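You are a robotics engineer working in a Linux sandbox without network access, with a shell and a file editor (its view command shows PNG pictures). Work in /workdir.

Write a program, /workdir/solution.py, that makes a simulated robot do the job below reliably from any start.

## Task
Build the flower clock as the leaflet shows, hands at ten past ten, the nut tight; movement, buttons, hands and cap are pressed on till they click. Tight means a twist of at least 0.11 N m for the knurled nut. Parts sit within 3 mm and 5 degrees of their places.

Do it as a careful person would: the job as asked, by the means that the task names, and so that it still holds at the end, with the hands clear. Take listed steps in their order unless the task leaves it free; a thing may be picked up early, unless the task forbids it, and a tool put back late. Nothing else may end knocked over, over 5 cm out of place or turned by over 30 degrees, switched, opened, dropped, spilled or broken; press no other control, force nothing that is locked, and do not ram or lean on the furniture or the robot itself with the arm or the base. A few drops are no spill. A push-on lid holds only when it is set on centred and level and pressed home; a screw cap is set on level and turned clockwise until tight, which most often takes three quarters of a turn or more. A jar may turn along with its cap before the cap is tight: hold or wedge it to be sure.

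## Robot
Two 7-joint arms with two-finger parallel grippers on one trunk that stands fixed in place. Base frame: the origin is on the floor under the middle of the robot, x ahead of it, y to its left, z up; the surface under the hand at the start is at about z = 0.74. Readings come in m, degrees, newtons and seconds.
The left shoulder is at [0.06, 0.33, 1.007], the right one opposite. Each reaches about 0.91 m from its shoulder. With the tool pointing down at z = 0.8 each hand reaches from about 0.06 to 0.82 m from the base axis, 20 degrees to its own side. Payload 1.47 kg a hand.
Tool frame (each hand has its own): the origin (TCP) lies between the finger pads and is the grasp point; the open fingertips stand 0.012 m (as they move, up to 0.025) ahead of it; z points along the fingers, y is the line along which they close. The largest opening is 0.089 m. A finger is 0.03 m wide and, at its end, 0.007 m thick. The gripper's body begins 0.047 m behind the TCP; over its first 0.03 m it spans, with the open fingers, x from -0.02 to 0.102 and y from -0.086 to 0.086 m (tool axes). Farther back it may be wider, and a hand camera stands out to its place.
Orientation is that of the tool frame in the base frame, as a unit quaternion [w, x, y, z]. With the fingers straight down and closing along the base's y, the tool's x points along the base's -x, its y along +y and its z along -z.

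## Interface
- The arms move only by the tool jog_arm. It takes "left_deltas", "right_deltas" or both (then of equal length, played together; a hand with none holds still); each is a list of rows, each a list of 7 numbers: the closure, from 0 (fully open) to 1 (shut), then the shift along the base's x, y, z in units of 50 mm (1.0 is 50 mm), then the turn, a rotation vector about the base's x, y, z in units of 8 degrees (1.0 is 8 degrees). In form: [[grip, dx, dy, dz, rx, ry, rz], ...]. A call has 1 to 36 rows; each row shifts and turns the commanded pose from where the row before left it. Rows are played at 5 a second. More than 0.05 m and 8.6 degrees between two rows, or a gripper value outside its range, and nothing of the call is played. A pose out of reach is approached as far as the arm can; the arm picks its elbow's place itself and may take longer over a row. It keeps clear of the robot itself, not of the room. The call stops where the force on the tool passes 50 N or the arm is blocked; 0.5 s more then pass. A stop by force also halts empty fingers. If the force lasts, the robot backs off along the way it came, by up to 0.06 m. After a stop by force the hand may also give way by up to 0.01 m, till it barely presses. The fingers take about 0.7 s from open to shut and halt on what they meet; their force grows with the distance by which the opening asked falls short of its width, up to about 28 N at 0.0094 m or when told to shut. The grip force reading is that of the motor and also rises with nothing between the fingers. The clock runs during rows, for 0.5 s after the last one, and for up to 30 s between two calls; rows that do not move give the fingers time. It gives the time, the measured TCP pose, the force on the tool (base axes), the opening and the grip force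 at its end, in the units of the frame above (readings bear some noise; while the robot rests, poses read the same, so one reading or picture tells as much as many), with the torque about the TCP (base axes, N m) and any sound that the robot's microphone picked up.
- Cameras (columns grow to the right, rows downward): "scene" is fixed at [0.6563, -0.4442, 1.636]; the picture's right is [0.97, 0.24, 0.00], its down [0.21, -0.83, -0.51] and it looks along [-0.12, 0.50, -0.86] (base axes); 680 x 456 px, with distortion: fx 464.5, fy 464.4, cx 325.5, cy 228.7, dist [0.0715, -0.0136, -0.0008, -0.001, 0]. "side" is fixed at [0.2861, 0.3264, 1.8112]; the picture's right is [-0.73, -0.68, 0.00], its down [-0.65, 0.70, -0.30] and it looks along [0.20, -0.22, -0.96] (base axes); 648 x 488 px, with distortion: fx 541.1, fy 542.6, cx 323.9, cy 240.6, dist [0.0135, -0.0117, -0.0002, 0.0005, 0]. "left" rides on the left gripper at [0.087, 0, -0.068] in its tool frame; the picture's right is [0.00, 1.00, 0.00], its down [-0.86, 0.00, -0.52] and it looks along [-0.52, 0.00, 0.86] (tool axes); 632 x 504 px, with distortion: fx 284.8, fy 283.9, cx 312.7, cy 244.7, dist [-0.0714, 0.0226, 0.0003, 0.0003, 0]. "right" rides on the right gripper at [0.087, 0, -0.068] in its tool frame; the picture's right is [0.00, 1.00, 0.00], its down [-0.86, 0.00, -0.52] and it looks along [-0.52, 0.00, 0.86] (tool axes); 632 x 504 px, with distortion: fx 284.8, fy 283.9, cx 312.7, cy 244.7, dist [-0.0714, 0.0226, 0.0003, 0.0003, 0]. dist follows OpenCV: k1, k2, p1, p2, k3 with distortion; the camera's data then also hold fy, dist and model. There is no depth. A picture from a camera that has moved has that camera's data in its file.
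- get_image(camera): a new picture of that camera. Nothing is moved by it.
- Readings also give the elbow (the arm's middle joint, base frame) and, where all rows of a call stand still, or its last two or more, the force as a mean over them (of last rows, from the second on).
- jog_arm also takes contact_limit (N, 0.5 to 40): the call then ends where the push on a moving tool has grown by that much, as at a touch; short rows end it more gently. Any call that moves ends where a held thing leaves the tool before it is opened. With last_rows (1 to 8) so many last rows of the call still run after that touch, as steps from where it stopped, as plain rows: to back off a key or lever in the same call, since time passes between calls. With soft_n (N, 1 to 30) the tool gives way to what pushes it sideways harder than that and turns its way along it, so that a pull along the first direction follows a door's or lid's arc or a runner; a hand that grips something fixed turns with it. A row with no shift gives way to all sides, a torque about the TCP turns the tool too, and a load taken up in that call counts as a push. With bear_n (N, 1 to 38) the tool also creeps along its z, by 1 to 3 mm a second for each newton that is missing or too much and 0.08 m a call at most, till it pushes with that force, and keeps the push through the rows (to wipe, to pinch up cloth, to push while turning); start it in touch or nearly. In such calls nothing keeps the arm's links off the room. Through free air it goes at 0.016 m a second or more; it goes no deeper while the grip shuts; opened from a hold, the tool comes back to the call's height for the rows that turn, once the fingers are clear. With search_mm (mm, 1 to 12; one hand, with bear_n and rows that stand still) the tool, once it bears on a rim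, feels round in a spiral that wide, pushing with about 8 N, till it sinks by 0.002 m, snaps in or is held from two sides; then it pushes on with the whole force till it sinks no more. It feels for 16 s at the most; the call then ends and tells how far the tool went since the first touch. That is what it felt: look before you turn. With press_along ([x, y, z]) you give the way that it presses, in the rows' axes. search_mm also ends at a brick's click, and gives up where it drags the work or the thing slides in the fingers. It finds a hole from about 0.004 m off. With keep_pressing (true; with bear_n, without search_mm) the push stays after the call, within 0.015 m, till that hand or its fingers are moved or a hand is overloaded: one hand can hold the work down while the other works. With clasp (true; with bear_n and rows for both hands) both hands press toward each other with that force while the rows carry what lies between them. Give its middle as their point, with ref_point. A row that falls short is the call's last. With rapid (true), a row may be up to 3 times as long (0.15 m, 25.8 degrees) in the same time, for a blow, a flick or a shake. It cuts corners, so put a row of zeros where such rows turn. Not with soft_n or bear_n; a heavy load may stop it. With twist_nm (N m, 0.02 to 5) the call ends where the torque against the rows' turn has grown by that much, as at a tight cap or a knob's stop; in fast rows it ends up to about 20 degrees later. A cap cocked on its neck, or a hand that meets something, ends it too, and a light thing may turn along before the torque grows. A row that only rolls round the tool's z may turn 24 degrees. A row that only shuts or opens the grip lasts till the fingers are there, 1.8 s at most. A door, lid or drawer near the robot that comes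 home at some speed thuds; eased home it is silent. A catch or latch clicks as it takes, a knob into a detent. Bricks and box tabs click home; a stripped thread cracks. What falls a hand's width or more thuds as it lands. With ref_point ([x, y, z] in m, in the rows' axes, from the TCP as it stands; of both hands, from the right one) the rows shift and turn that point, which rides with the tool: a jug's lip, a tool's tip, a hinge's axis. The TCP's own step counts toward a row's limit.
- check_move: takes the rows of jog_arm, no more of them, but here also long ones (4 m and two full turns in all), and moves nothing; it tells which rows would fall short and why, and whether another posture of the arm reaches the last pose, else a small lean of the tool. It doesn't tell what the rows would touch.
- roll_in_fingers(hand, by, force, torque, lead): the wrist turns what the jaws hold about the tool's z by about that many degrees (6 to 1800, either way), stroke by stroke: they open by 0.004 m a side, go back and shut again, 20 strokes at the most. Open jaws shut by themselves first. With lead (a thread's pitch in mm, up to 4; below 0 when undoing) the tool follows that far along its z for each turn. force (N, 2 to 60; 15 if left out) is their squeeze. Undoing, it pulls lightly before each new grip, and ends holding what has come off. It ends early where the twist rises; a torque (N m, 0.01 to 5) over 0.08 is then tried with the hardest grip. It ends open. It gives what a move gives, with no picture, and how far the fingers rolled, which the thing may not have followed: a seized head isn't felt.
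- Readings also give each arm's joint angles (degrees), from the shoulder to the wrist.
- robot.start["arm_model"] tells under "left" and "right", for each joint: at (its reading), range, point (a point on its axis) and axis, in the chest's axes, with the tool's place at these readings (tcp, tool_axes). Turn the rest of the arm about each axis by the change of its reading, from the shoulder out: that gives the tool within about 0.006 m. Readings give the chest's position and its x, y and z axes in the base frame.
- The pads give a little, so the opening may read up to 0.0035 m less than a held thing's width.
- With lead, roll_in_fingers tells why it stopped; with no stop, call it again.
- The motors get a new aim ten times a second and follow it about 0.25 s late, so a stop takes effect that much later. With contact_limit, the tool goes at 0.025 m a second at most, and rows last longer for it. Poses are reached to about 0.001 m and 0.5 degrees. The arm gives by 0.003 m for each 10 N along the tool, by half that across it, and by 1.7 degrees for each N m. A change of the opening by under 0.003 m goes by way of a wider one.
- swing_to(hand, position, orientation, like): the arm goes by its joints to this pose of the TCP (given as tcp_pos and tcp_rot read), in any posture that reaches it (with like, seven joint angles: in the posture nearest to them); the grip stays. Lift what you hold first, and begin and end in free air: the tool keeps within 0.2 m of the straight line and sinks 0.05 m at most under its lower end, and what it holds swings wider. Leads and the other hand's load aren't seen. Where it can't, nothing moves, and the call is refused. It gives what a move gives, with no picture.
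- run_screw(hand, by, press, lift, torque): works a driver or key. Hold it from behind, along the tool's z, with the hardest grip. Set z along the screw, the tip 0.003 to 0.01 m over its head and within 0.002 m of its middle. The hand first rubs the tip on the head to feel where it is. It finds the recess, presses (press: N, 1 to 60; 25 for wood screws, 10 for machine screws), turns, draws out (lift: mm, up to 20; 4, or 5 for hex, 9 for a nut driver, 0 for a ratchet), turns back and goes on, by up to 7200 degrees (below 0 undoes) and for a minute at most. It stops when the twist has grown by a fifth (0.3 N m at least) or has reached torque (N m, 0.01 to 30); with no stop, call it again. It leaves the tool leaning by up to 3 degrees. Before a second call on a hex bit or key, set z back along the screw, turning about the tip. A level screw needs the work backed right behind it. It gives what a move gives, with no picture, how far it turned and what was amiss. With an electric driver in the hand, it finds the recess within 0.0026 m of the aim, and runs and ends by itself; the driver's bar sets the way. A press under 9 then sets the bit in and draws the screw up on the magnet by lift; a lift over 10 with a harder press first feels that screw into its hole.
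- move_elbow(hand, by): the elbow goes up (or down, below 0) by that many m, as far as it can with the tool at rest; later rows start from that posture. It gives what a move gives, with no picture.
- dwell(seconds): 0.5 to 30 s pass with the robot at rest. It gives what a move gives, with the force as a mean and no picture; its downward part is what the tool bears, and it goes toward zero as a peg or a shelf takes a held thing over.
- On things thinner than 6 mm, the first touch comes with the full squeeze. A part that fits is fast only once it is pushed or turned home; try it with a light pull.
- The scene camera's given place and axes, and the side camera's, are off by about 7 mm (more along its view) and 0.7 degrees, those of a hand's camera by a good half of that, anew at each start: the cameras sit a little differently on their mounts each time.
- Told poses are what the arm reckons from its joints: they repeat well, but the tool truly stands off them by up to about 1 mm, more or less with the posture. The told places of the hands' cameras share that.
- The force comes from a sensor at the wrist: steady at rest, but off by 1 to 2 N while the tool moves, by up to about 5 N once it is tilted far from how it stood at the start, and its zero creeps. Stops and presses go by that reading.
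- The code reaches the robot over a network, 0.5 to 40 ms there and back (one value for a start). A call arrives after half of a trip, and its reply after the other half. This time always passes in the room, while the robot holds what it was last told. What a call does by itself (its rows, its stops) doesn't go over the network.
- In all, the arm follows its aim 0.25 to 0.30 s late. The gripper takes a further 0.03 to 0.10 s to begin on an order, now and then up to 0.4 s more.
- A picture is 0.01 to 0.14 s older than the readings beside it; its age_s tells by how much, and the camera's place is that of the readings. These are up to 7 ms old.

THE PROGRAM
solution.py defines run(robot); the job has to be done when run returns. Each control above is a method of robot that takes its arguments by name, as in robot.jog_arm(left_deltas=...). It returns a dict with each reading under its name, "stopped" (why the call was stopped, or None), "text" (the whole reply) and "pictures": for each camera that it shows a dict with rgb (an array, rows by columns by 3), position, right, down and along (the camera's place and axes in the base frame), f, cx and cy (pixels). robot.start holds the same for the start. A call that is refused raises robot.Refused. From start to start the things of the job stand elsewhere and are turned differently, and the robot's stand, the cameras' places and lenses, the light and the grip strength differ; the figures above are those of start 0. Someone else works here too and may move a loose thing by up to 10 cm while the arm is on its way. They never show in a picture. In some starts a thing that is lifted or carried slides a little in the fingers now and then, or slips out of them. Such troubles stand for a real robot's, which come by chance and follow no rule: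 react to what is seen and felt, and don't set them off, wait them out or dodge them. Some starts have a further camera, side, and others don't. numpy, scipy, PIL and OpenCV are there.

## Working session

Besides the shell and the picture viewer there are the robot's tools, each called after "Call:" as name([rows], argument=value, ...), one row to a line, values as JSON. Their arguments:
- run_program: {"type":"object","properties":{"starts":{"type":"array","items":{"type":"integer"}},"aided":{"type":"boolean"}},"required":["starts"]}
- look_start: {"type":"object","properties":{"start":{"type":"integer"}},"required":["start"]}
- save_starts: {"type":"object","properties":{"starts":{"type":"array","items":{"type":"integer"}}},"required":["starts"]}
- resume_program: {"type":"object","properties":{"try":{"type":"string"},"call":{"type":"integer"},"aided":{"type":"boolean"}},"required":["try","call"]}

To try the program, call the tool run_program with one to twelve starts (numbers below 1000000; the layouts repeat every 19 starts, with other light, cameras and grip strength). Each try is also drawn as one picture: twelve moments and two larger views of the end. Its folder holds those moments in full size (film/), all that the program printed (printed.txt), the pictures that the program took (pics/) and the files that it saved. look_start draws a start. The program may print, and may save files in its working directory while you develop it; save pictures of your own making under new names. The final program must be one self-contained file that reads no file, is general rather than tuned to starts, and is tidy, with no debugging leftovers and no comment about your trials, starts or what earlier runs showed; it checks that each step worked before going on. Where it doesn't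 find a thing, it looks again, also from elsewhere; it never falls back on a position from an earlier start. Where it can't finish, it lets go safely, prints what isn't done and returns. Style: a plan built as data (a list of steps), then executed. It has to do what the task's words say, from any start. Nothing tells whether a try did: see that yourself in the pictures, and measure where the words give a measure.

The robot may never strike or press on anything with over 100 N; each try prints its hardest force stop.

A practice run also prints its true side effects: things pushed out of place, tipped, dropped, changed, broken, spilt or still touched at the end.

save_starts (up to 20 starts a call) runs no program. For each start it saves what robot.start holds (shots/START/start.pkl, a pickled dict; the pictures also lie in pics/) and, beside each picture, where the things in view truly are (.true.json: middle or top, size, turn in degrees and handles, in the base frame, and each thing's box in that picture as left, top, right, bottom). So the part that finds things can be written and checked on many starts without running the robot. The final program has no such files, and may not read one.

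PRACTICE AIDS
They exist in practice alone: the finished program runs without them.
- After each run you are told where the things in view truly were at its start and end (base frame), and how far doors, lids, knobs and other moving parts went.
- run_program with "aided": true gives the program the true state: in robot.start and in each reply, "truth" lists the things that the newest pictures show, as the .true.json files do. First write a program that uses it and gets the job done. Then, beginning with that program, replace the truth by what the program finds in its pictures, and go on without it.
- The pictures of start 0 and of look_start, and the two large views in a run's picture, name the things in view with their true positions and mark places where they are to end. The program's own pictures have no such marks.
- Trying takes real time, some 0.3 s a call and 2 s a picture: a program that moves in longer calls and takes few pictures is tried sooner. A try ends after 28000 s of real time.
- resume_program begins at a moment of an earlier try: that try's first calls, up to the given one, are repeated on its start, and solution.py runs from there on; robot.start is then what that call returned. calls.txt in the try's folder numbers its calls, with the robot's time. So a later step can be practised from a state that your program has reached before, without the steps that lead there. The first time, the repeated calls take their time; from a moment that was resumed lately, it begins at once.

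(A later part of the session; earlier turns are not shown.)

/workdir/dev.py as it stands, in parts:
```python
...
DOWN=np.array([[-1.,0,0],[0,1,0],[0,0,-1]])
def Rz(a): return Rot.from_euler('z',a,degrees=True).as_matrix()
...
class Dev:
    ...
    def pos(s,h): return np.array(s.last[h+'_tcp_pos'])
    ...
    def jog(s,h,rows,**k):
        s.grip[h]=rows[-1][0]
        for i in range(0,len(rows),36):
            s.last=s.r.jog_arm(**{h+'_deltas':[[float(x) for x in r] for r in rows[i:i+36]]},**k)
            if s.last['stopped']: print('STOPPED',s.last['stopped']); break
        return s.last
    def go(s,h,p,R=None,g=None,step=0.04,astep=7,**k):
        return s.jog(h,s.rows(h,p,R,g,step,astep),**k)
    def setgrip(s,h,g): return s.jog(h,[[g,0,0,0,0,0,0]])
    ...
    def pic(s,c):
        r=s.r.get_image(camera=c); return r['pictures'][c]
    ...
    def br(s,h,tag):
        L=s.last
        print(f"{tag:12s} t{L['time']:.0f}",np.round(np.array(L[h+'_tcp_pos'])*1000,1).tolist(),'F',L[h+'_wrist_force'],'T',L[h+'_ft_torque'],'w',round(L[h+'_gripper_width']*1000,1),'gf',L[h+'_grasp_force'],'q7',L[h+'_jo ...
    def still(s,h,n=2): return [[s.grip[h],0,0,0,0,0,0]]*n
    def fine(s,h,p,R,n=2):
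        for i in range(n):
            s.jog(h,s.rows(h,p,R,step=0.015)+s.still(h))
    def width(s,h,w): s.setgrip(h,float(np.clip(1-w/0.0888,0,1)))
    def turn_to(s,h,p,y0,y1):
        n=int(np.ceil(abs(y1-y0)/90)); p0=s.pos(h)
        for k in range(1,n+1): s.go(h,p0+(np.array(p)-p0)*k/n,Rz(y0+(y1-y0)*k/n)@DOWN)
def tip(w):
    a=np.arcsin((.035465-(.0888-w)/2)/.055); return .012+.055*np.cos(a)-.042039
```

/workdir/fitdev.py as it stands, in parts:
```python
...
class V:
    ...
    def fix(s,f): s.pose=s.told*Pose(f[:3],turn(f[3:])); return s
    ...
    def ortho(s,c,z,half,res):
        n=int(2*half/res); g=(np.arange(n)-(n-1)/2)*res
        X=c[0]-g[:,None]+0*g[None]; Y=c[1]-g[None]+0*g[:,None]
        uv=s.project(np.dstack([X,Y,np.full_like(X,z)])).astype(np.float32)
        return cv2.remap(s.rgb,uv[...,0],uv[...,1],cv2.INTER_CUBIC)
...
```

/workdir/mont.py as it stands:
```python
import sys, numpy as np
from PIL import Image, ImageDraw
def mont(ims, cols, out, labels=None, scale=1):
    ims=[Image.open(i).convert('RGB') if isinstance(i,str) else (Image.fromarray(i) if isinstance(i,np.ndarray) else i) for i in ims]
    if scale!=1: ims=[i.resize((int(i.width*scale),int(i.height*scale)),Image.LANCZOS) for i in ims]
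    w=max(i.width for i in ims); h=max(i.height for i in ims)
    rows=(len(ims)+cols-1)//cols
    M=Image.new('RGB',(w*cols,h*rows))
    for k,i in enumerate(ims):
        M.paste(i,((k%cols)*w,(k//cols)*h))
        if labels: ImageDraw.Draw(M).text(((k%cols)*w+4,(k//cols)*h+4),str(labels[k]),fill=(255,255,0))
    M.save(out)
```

View /workdir/v/a.png

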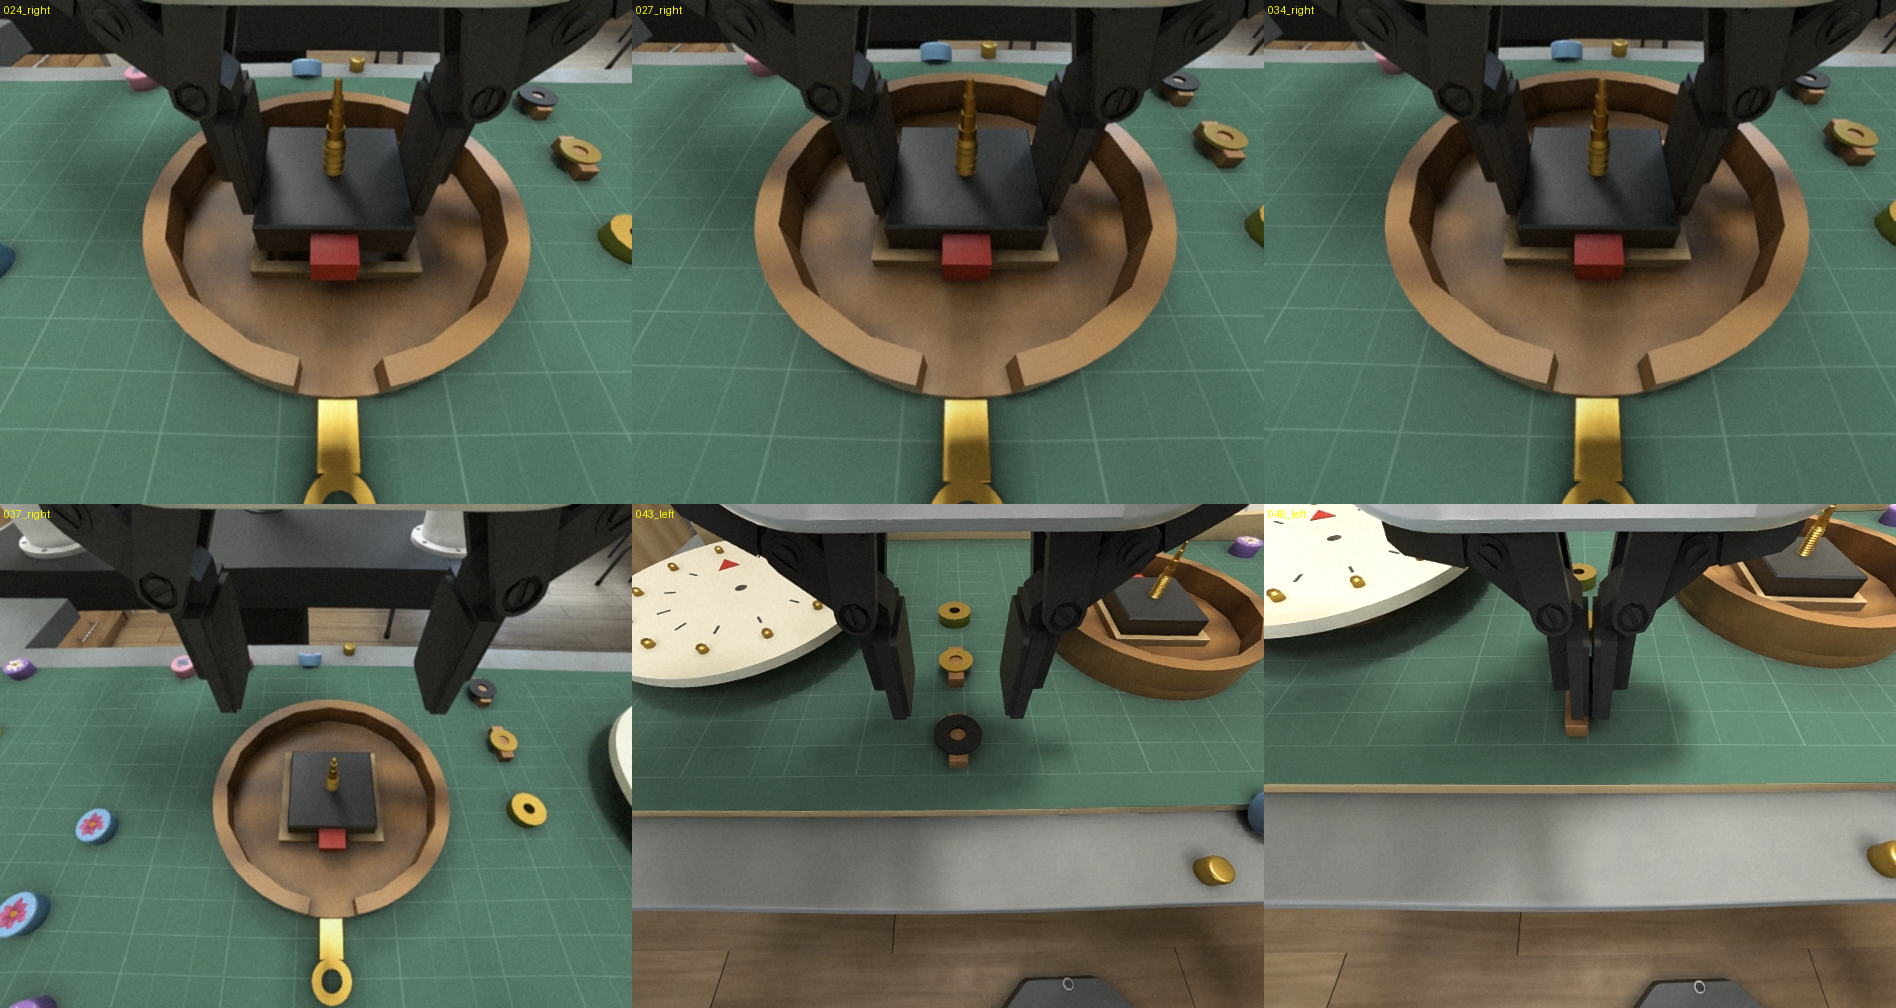

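```bash
cd /workdir
cat > t6.py <<'E'
from fitdev import *
P='runs/003_start0/pics/'
x=np.load('v/x3.npy')
L=[V(P+f'{n:03d}_left.png').fix(x[:6]) for n in (29,33,61,52)]
c=np.array([.5439,.1201,0])
ims=[]
for z in (0.7571,.7581,.7591,.7601):
    a=[v.ortho(c+[.07,0,0],z,.02,.0001)[:,150:250] for v in L[:3]]
    ims.append(np.hstack(a))
P5='runs/005_start0/pics/'
ims.append(Image.open(P5+'034_right.png').rotate(180).crop((235,190,435,290)).resize((800,400),Image.BICUBIC))
M=np.hstack([np.array(i) for i in ims]); M[::20,:1200:5]=255
Image.fromarray(M).save('v/a.png')
E
python3 t6.py
```

```text
(no output)
```

View /workdir/v/a.png

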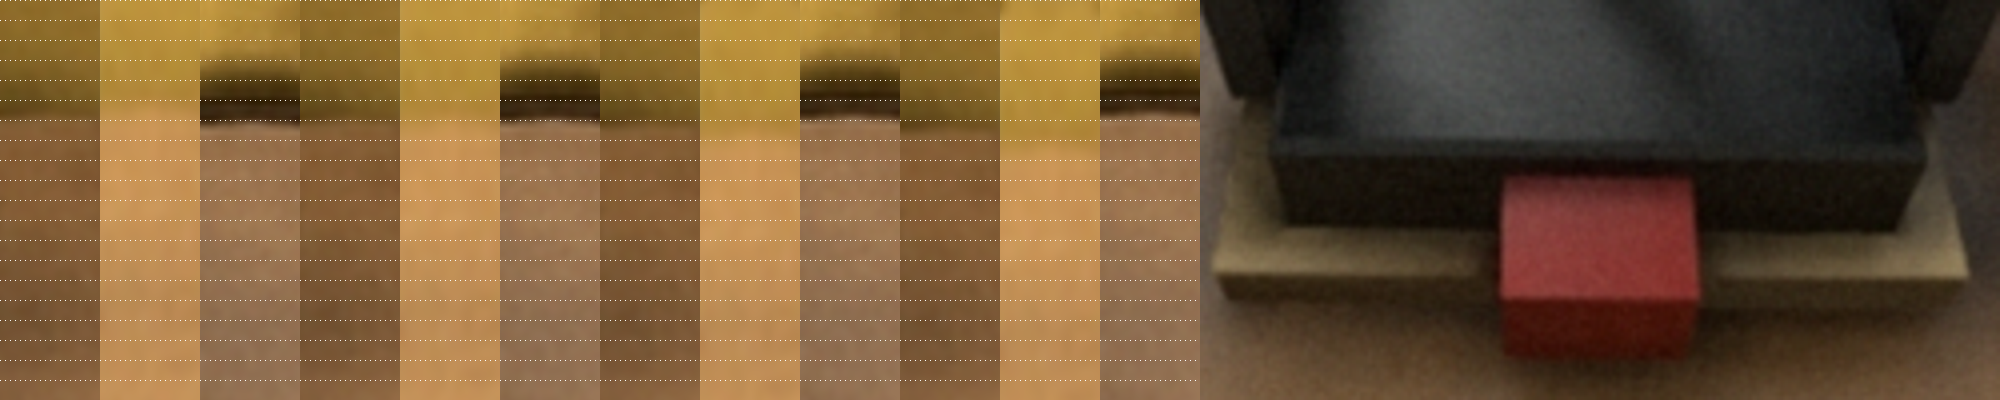

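```bash
cd /workdir; sed -n 19,30p runs/005_start0/calls.txt | tr '\n' ';'; cat > solution.py <<'E'
import sys; sys.path.insert(0,'/workdir')
import os, time, numpy as np
from dev import *
def run(robot):
    d=Dev(robot); h='right'; d.grip[h]=1.
    d.br(h,'start')
    d.jog(h,d.still(h,10),bear_n=20); d.br(h,'b20'); print([k for k in d.last if 'left' not in k])
    d.jog(h,d.still(h,10),bear_n=30); d.br(h,'b30')
    d.jog(h,d.still(h,10),bear_n=38); d.br(h,'b38')
    d.jog(h,[[1,0,0,-.02,0,0,0]]*2+d.still(h)); d.br(h,'more')
    d.jog(h,[[1,0,0,-.02,0,0,0]]*2+d.still(h)); d.br(h,'more')
    d.jog(h,[[1,0,0,.04,0,0,0]]*7+d.still(h)); d.br(h,'back')
    d.jog(h,[[1,0,0,.02,0,0,0]]*10+d.still(h),contact_limit=4); d.br(h,'pull')
E
```

```text
19 28.3 s jog_arm;20 28.4 s get_image;21 31.7 s jog_arm;22 31.7 s get_image;23 33.3 s jog_arm;24 34.9 s jog_arm;25 36.4 s jog_arm;26 38.0 s jog_arm;27 39.5 s jog_arm;28 39.6 s get_image;29 41.5 s jog_arm;30 42.8 s jog_arm;
```

Call:
resume_program(try="runs/005_start0", call=21)

```text
start 0: the program ran to its end; ended at 47 s after 7 calls; force stops 0; side effects: clock movement is still touched; picture: runs/006_start0/film.png
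truly, at the start (base frame, m): rubber washer middle [0.432, 0.265, 0.758], turned -90.0 degrees; brass washer middle [0.492, 0.265, 0.758], turned -90.0 degrees; clock dial middle [0.552, 0.42, 0.774], turned -55.0 degrees; clock movement middle [0.658, -0.259, 0.774], turned -93.0 degrees; knurled nut middle [0.552, 0.265, 0.753], turned -90.0 degrees; purple flower button middle [0.674, -0.039, 0.754], turned -77.0 degrees; yellow flower button middle [0.667, -0.097, 0.754], turned 104.0 degrees; pink flower button middle [0.394, 0.033, 0.754], turned -69.0 degrees; blue flower button middle [0.567, -0.044, 0.754], turned -13.0 degrees; purple flower button middle [0.46, -0.256, 0.754], turned 133.0 degrees; yellow flower button middle [0.531, -0.297, 0.754], turned 160.0 degrees; pink flower button middle [0.401, -0.023, 0.754], turned 151.0 degrees; blue flower button middle [0.623, -0.069, 0.754], turned -20.0 degrees; purple flower button middle [0.401, -0.199, 0.754], turned -38.0 degrees; yellow flower button middle [0.485, -0.186, 0.754], turned 83.0 degrees; pink flower button middle [0.576, -0.222, 0.754], turned -10.0 degrees
truly, at the end (base frame, m): rubber washer middle [0.432, 0.265, 0.758], turned -90.0 degrees; brass washer middle [0.492, 0.265, 0.758], turned -90.0 degrees; clock dial middle [0.552, 0.42, 0.774], turned -55.0 degrees; clock movement middle [0.551, 0.123, 0.783], turned -90.0 degrees; knurled nut middle [0.552, 0.265, 0.753], turned -90.0 degrees; purple flower button middle [0.674, -0.039, 0.754], turned -77.0 degrees; yellow flower button middle [0.667, -0.097, 0.754], turned 104.0 degrees; pink flower button middle [0.394, 0.033, 0.754], turned -69.0 degrees; blue flower button middle [0.567, -0.044, 0.754], turned -13.0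 degrees; purple flower button middle [0.46, -0.256, 0.754], turned 133.0 degrees; yellow flower button middle [0.531, -0.297, 0.754], turned 160.0 degrees; pink flower button middle [0.401, -0.023, 0.754], turned 151.0 degrees; blue flower button middle [0.623, -0.069, 0.754], turned -20.0 degrees; purple flower button middle [0.401, -0.199, 0.754], turned -38.0 degrees; yellow flower button middle [0.485, -0.186, 0.754], turned 83.0 degrees; pink flower button middle [0.576, -0.222, 0.754], turned -10.0 degrees
start        t32 [542.4, 120.1, 785.7] F [0.2, 0.1, 0.8] T [0.03, -0.05, 0.01] w 56.1 gf 27.7 q7 36.6 ["stopped in row 14 (right hand): the force on the tool changed by as much as was asked; the commanded pose now lies on the row's line, as far along as the tool got"]
b20          t34 [543.3, 120.8, 785.0] F [-5.5, -5.3, 19.7] T [-0.2, 0.26, -0.01] w 56.1 gf 27.9 q7 36.6 ['heard: snap']
['stopped', 'text', 'time', 'right_tcp_pos', 'right_tcp_rot', 'right_wrist_force', 'right_mean force', 'right_ft_torque', 'right_gripper_width', 'right_grasp_force', 'right_joint angles', 'right_elbow', "right joints allow a turn about the tool's z of", 'chest position', 'chest axes', 'heard', 'pictures']
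b30          t37 [544.1, 121.6, 785.1] F [-9.5, -8.8, 29.6] T [-0.37, 0.41, -0.01] w 56.1 gf 27.7 q7 36.6 
b38          t39 [545.3, 122.8, 784.9] F [-10.9, -9.6, 37.9] T [-0.55, 0.57, -0.02] w 56.1 gf 28.1 q7 36.7 
more         t41 [545.4, 122.9, 784.9] F [-12.2, -11.0, 41.1] T [-0.58, 0.62, -0.01] w 56.1 gf 27.8 q7 36.7 
more         t42 [545.4, 122.9, 784.9] F [-14.1, -12.6, 44.2] T [-0.62, 0.64, -0.02] w 56.1 gf 28.5 q7 36.7 
back         t44 [545.4, 122.9, 784.9] F [-3.0, -2.6, 22.9] T [-0.42, 0.38, -0.02] w 56.1 gf 28.1 q7 36.8 
STOPPED stopped in row 8 (right hand): the force on the tool changed by as much as was asked; the commanded pose now lies on the row's line, as far along as the tool got
pull         t46 [545.4, 122.6, 786.0] F [-0.8, -0.6, 2.2] T [0.0, -0.05, 0.0] w 56.1 gf 27.8 q7 36.8 ['heard: pop', "stopped in row 8 (right hand): the force on the tool changed by as much as was asked; the commanded pose now lies on the row's line, as far along as the tool got"]
```

```bash
cd /workdir
cat > solution.py <<'E'
import sys; sys.path.insert(0,'/workdir')
import os, time, numpy as np
from dev import *
def pick(d,h,xy,ztip,R,w,wo,ws):
    z=ztip+tip(w)
    d.go(h,[*xy,z+0.05],R,g=1-wo/0.0888); d.fine(h,[*xy,z+0.02],R,1)
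    d.fine(h,[*xy,z],R,1)
    d.width(h,ws); d.br(h,'shut')
    d.go(h,[*xy,z+0.07],R,step=0.015); d.br(h,'lift'); d.pic(h)
def run(robot):
    t0=time.time()
    d=Dev(robot); h='right'; d.grip[h]=1.
    for f in (6,9,12,15,18,21):
        d.jog(h,d.still(h,8),bear_n=f); d.br(h,f'b{f}')
        if 'heard' in d.last: break
    C=d.pos(h)[:2]+[-0.0004,0.0007]
    d.width(h,0.07); d.br(h,'open')
    d.go(h,[*C,0.9]); d.turn_to(h,[0.45,-0.3,0.95],-180,-90)
    h='left'; R=DOWN
    d.go(h,[0.45,0.3,0.9],R)
    off=np.array([0.0007,0.0011]); C=C+off
    pick(d,h,np.array([0.432,0.265])+off,0.757-0.0025+.001,R,0.026,0.036,0.024)
    z=0.774+tip(0.026)+0.001
    d.go(h,[*C,z+0.065],R); d.fine(h,[*C,z+0.040],R); d.pic(h)
    d.go(h,[*C,z-0.005],R,step=0.003,contact_limit=2); d.br(h,'touch'); d.pic(h)
    d.width(h,0.036); d.go(h,[*C,0.9],R); d.pic(h)
    G=np.array([0.552,0.42])+off+0.0703*np.array([np.cos(np.radians(185)),np.sin(np.radians(185))])
    d.turn_to(h,[*G,0.87],0,185); R=Rz(185)@DOWN; d.width(h,0.084); d.pic(h)
    z=0.7805+tip(0.084)
    d.fine(h,[*G,z+0.008],R); d.pic(h)
    d.go(h,[*G,z-0.004],R,step=0.001,contact_limit=2); d.br(h,'dialtouch')
    d.jog(h,[[d.grip[h],0,0,(tip(.078)-tip(.084))/.05,0,0,0]]); d.setgrip(h,1); d.br(h,'dialshut'); d.pic(h)
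    z=d.pos(h)[2]
    d.fine(h,[*G,z+0.005],R,1); d.br(h,'up5'); d.pic(h)
    d.go(h,[*G,z+0.055],R,step=0.005); d.br(h,'up55'); d.pic(h); d.pic('scene')
    G=C+0.0703*np.array([np.cos(np.radians(150)),np.sin(np.radians(150))]); R=Rz(150)@DOWN
    d.go(h,[*G,z+0.055],R,step=0.015); d.fine(h,[*G,z+0.045],R); d.br(h,'over'); d.pic(h); d.pic('right')
    d.go(h,[*G,z-0.004],R,step=0.002,contact_limit=3); d.br(h,'down'); d.pic(h)
    print('real',time.time()-t0)
E
```

```text
(no output)
```

Call:
resume_program(try="runs/005_start0", call=21)

```text
start 0: the program ran to its end; ended at 91 s after 44 calls; force stops 0; side effects: clock dial is still touched; picture: runs/007_start0/film.png
truly, at the start (base frame, m): rubber washer middle [0.432, 0.265, 0.758], turned -90.0 degrees; brass washer middle [0.492, 0.265, 0.758], turned -90.0 degrees; clock dial middle [0.552, 0.42, 0.774], turned -55.0 degrees; clock movement middle [0.658, -0.259, 0.774], turned -93.0 degrees; knurled nut middle [0.552, 0.265, 0.753], turned -90.0 degrees; purple flower button middle [0.674, -0.039, 0.754], turned -77.0 degrees; yellow flower button middle [0.667, -0.097, 0.754], turned 104.0 degrees; pink flower button middle [0.394, 0.033, 0.754], turned -69.0 degrees; blue flower button middle [0.567, -0.044, 0.754], turned -13.0 degrees; purple flower button middle [0.46, -0.256, 0.754], turned 133.0 degrees; yellow flower button middle [0.531, -0.297, 0.754], turned 160.0 degrees; pink flower button middle [0.401, -0.023, 0.754], turned 151.0 degrees; blue flower button middle [0.623, -0.069, 0.754], turned -20.0 degrees; purple flower button middle [0.401, -0.199, 0.754], turned -38.0 degrees; yellow flower button middle [0.485, -0.186, 0.754], turned 83.0 degrees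; pink flower button middle [0.576, -0.222, 0.754], turned -10.0 degrees
truly, at the end (base frame, m): rubber washer middle [0.542, 0.122, 0.774], turned -90.0 degrees; brass washer middle [0.492, 0.265, 0.758], turned -90.0 degrees; clock dial middle [0.542, 0.122, 0.776], turned -90.0 degrees; clock movement middle [0.548, 0.121, 0.782], turned -90.0 degrees; knurled nut middle [0.552, 0.265, 0.753], turned -90.0 degrees; purple flower button middle [0.674, -0.039, 0.754], turned -77.0 degrees; yellow flower button middle [0.667, -0.097, 0.754], turned 104.0 degrees; pink flower button middle [0.394, 0.033, 0.754], turned -69.0 degrees; blue flower button middle [0.567, -0.044, 0.754], turned -13.0 degrees; purple flower button middle [0.46, -0.256, 0.754], turned 133.0 degrees; yellow flower button middle [0.531, -0.297, 0.754], turned 160.0 degrees; pink flower button middle [0.401, -0.023, 0.754], turned 151.0 degrees; blue flower button middle [0.623, -0.069, 0.754], turned -20.0 degrees; purple flower button middle [0.401, -0.199, 0.754], turned -38.0 degrees; yellow flower button middle [0.485, -0.186, 0.754], turned 83.0 degrees; pink flower button middle [0.576, -0.222, 0.754], turned -10.0 degrees
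b6           t34 [542.4, 120.1, 785.1] F [-0.7, -1.2, 5.1] T [-0.02, 0.02, 0.01] w 56.1 gf 27.8 q7 36.6 ['heard: snap']
open         t35 [542.3, 120.0, 784.9] F [-0.3, -0.1, -0.1] T [0.02, -0.05, -0.01] w 69.9 gf 0.1 q7 36.6 
shut         t47 [432.8, 265.8, 780.7] F [-0.1, 0.1, 0.1] T [-0.02, -0.01, 0.0] w 26.0 gf 4.8 q7 -123.1 
lift         t48 [433.0, 266.8, 850.4] F [-0.1, 0.0, -0.4] T [-0.01, -0.01, 0.0] w 26.0 gf 5.4 q7 -128.2 
STOPPED stopped in row 16 (left hand): the force on the tool changed by as much as was asked; the commanded pose now lies on the row's line, as far along as the tool got
touch        t56 [542.3, 121.9, 798.8] F [0.2, 0.0, 0.4] T [0.01, 0.0, 0.0] w 26.0 gf 4.8 q7 -119.1 ["stopped in row 16 (left hand): the force on the tool changed by as much as was asked; the commanded pose now lies on the row's line, as far along as the tool got"]
STOPPED stopped in row 12 (left hand): the force on the tool changed by as much as was asked; the commanded pose now lies on the row's line, as far along as the tool got
dialtouch    t73 [483.3, 415.7, 793.7] F [-0.1, 0.3, 0.4] T [-0.04, 0.02, -0.01] w 84.0 gf 0.1 q7 16.8 ["stopped in row 12 (left hand): the force on the tool changed by as much as was asked; the commanded pose now lies on the row's line, as far along as the tool got"]
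dialshut     t75 [483.3, 415.5, 796.3] F [-1.1, -0.2, 3.2] T [0.04, -0.03, -0.01] w 77.9 gf 28.3 q7 16.4 
up5          t76 [482.0, 415.4, 799.9] F [-0.2, 0.0, -1.1] T [0.0, 0.06, 0.0] w 77.9 gf 27.7 q7 16.2 
up55         t79 [483.6, 415.5, 852.3] F [-0.1, -0.2, -1.4] T [0.02, 0.07, 0.0] w 77.9 gf 28.0 q7 7.2 
over         t86 [481.2, 157.2, 841.4] F [-0.1, 0.0, -0.9] T [0.05, 0.07, -0.01] w 77.9 gf 27.2 q7 13.7 
STOPPED stopped in row 24 (left hand): the force on the tool changed by as much as was asked; the commanded pose now lies on the row's line, as far along as the tool got
down         t91 [482.1, 157.1, 798.4] F [0.0, 0.1, -0.4] T [-0.01, 0.04, 0.0] w 77.9 gf 28.0 q7 19.0 ["stopped in row 24 (left hand): the force on the tool changed by as much as was asked; the commanded pose now lies on the row's line, as far along as the tool got"]
real 99.98147988319397
```

```bash
cd /workdir; head -6 runs/007_start0/printed.txt | cut -c1-200; python3 -c "
from mont import *
import glob
f=[x for x in sorted(glob.glob('runs/007_start0/pics/*.png')) if '000_' not in x]
print([x[-13:-4] for x in f])
mont([Image.open(x).rotate(180 if 'scene' not in x else 0) for x in f][-12:],4,'v/a.png',[x[-13:-4] for x in f][-12:],scale=.72)
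"
```

```text
b6           t34 [542.4, 120.1, 785.1] F [-0.7, -1.2, 5.1] T [-0.02, 0.02, 0.01] w 56.1 gf 27.8 q7 36.6 ['heard: snap']
open         t35 [542.3, 120.0, 784.9] F [-0.3, -0.1, -0.1] T [0.02, -0.05, -0.01] w 69.9 gf 0.1 q7 36.6 
shut         t47 [432.8, 265.8, 780.7] F [-0.1, 0.1, 0.1] T [-0.02, -0.01, 0.0] w 26.0 gf 4.8 q7 -123.1 
lift         t48 [433.0, 266.8, 850.4] F [-0.1, 0.0, -0.4] T [-0.01, -0.01, 0.0] w 26.0 gf 5.4 q7 -128.2 
STOPPED stopped in row 16 (left hand): the force on the tool changed by as much as was asked; the commanded pose now lies on the row's line, as far along as the tool got
touch        t56 [542.3, 121.9, 798.8] F [0.2, 0.0, 0.4] T [0.01, 0.0, 0.0] w 26.0 gf 4.8 q7 -119.1 ["stopped in row 16 (left hand): the force on the tool changed by as much as was asked; the commande
['/041_left', '/046_left', '/049_left', '/052_left', '/058_left', '/062_left', '/067_left', '/069_left', '/071_left', '072_scene', '/077_left', '078_right', '/081_left']
```

View /workdir/v/a.png

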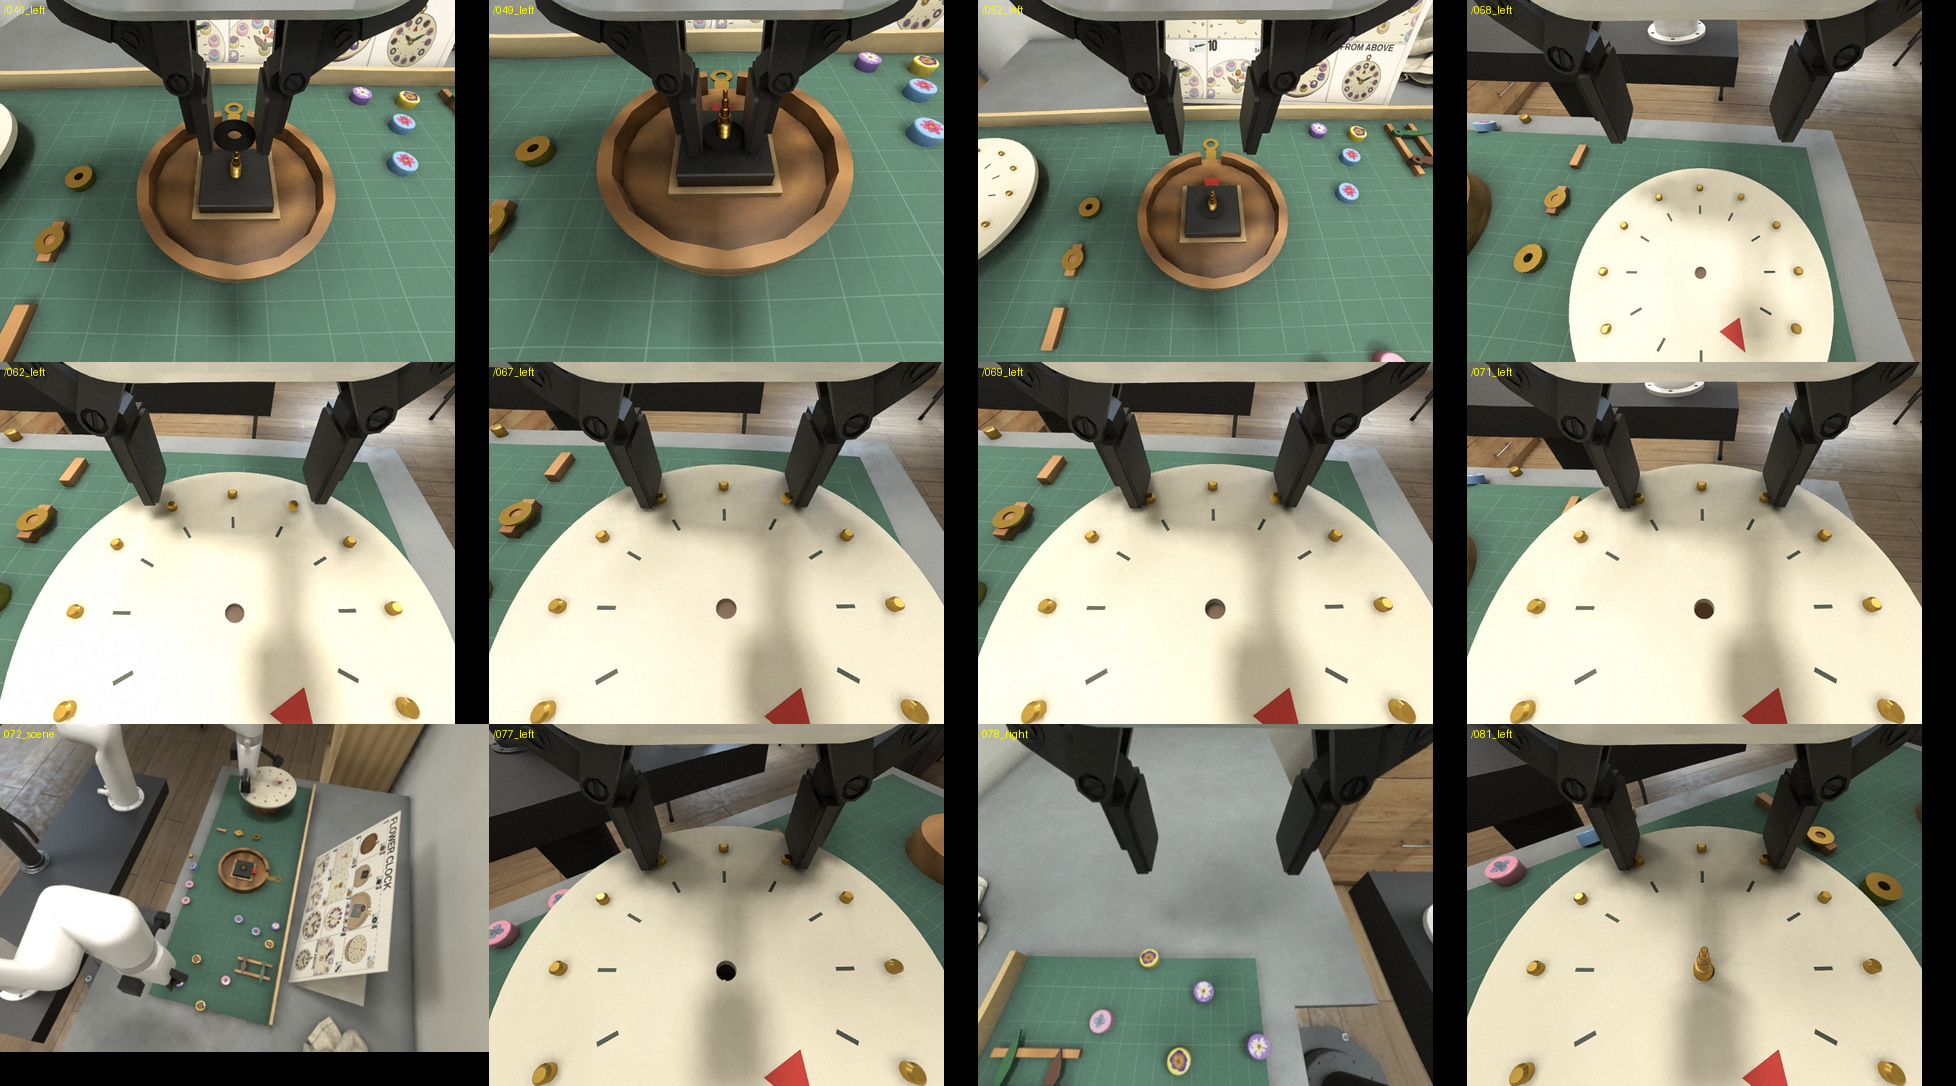

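```bash
cd /workdir
tail -2 runs/007_start0/calls.txt; cat > solution.py <<'E'
import sys; sys.path.insert(0,'/workdir')
import os, time, numpy as np
from dev import *
def pick(d,h,xy,ztip,R,w,wo,ws):
    z=ztip+tip(w)
    d.go(h,[*xy,z+0.09],R,g=1-wo/0.0888); d.fine(h,[*xy,z+0.02],R,1)
    d.fine(h,[*xy,z],R,1)
    d.width(h,ws); d.br(h,'shut')
    d.go(h,[*xy,z+0.08],R,step=0.015)
def run(robot):
    d=Dev(robot); h='left'; d.grip[h]=1.
    d.width(h,0.0888); d.go(h,d.pos(h)+[0,0,.08]); R=Rz(90)@DOWN
    off=np.array([0.0007,0.0011]); C=np.array([0.542,0.1215])+off
    R=Rz(180)@DOWN
    pick(d,h,np.array([0.492,0.265])+off,0.757-0.002+.001,R,0.022,0.032,0.020)
    z=0.782+tip(0.022)
    d.go(h,[*C,z+0.055],R); d.fine(h,[*C,z+0.032],R); d.pic(h)
    d.go(h,[*C,z-0.005],R,step=0.003,contact_limit=2); d.br(h,'touch')
    d.width(h,0.036); d.go(h,[*C,z+.05],R); d.pic(h)
    R=Rz(270)@DOWN
    pick(d,h,np.array([0.552,0.265])+off,0.749+0.002+.001,R,0.025,0.036,0.0)
    z=0.784+.002+tip(0.025)
    d.go(h,[*C,z+0.055],R); d.fine(h,[*C,z+0.030],R); d.pic(h)
    d.go(h,[*C,z-0.005],R,step=0.002,contact_limit=2); d.br(h,'touch'); d.pic(h)
    for k in range(4):
        for j in range(3):
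            d.jog(h,[[1,0,0,0,0,0,-12.5/8]]*8,bear_n=4,twist_nm=0.08); d.br(h,'turn')
            if d.last['stopped']: break
        if d.last['stopped']: break
        d.width(h,0.034); d.jog(h,[[d.grip[h],0,0,0,0,0,20/8]]*15); d.setgrip(h,1); d.br(h,'regrip')
    d.pic(h)
E
sed -i "s/if d.last\['stopped'\]: print('STOPPED',s.last\['stopped'\]); break/if s.last['stopped']: break/; s/print('STOPPED',s.last\['stopped'\]); break/break/; s/x\[:200\] for x/x[:130] for x/" dev.py
```

```text
64 91.3 s jog_arm
65 91.3 s get_image
```

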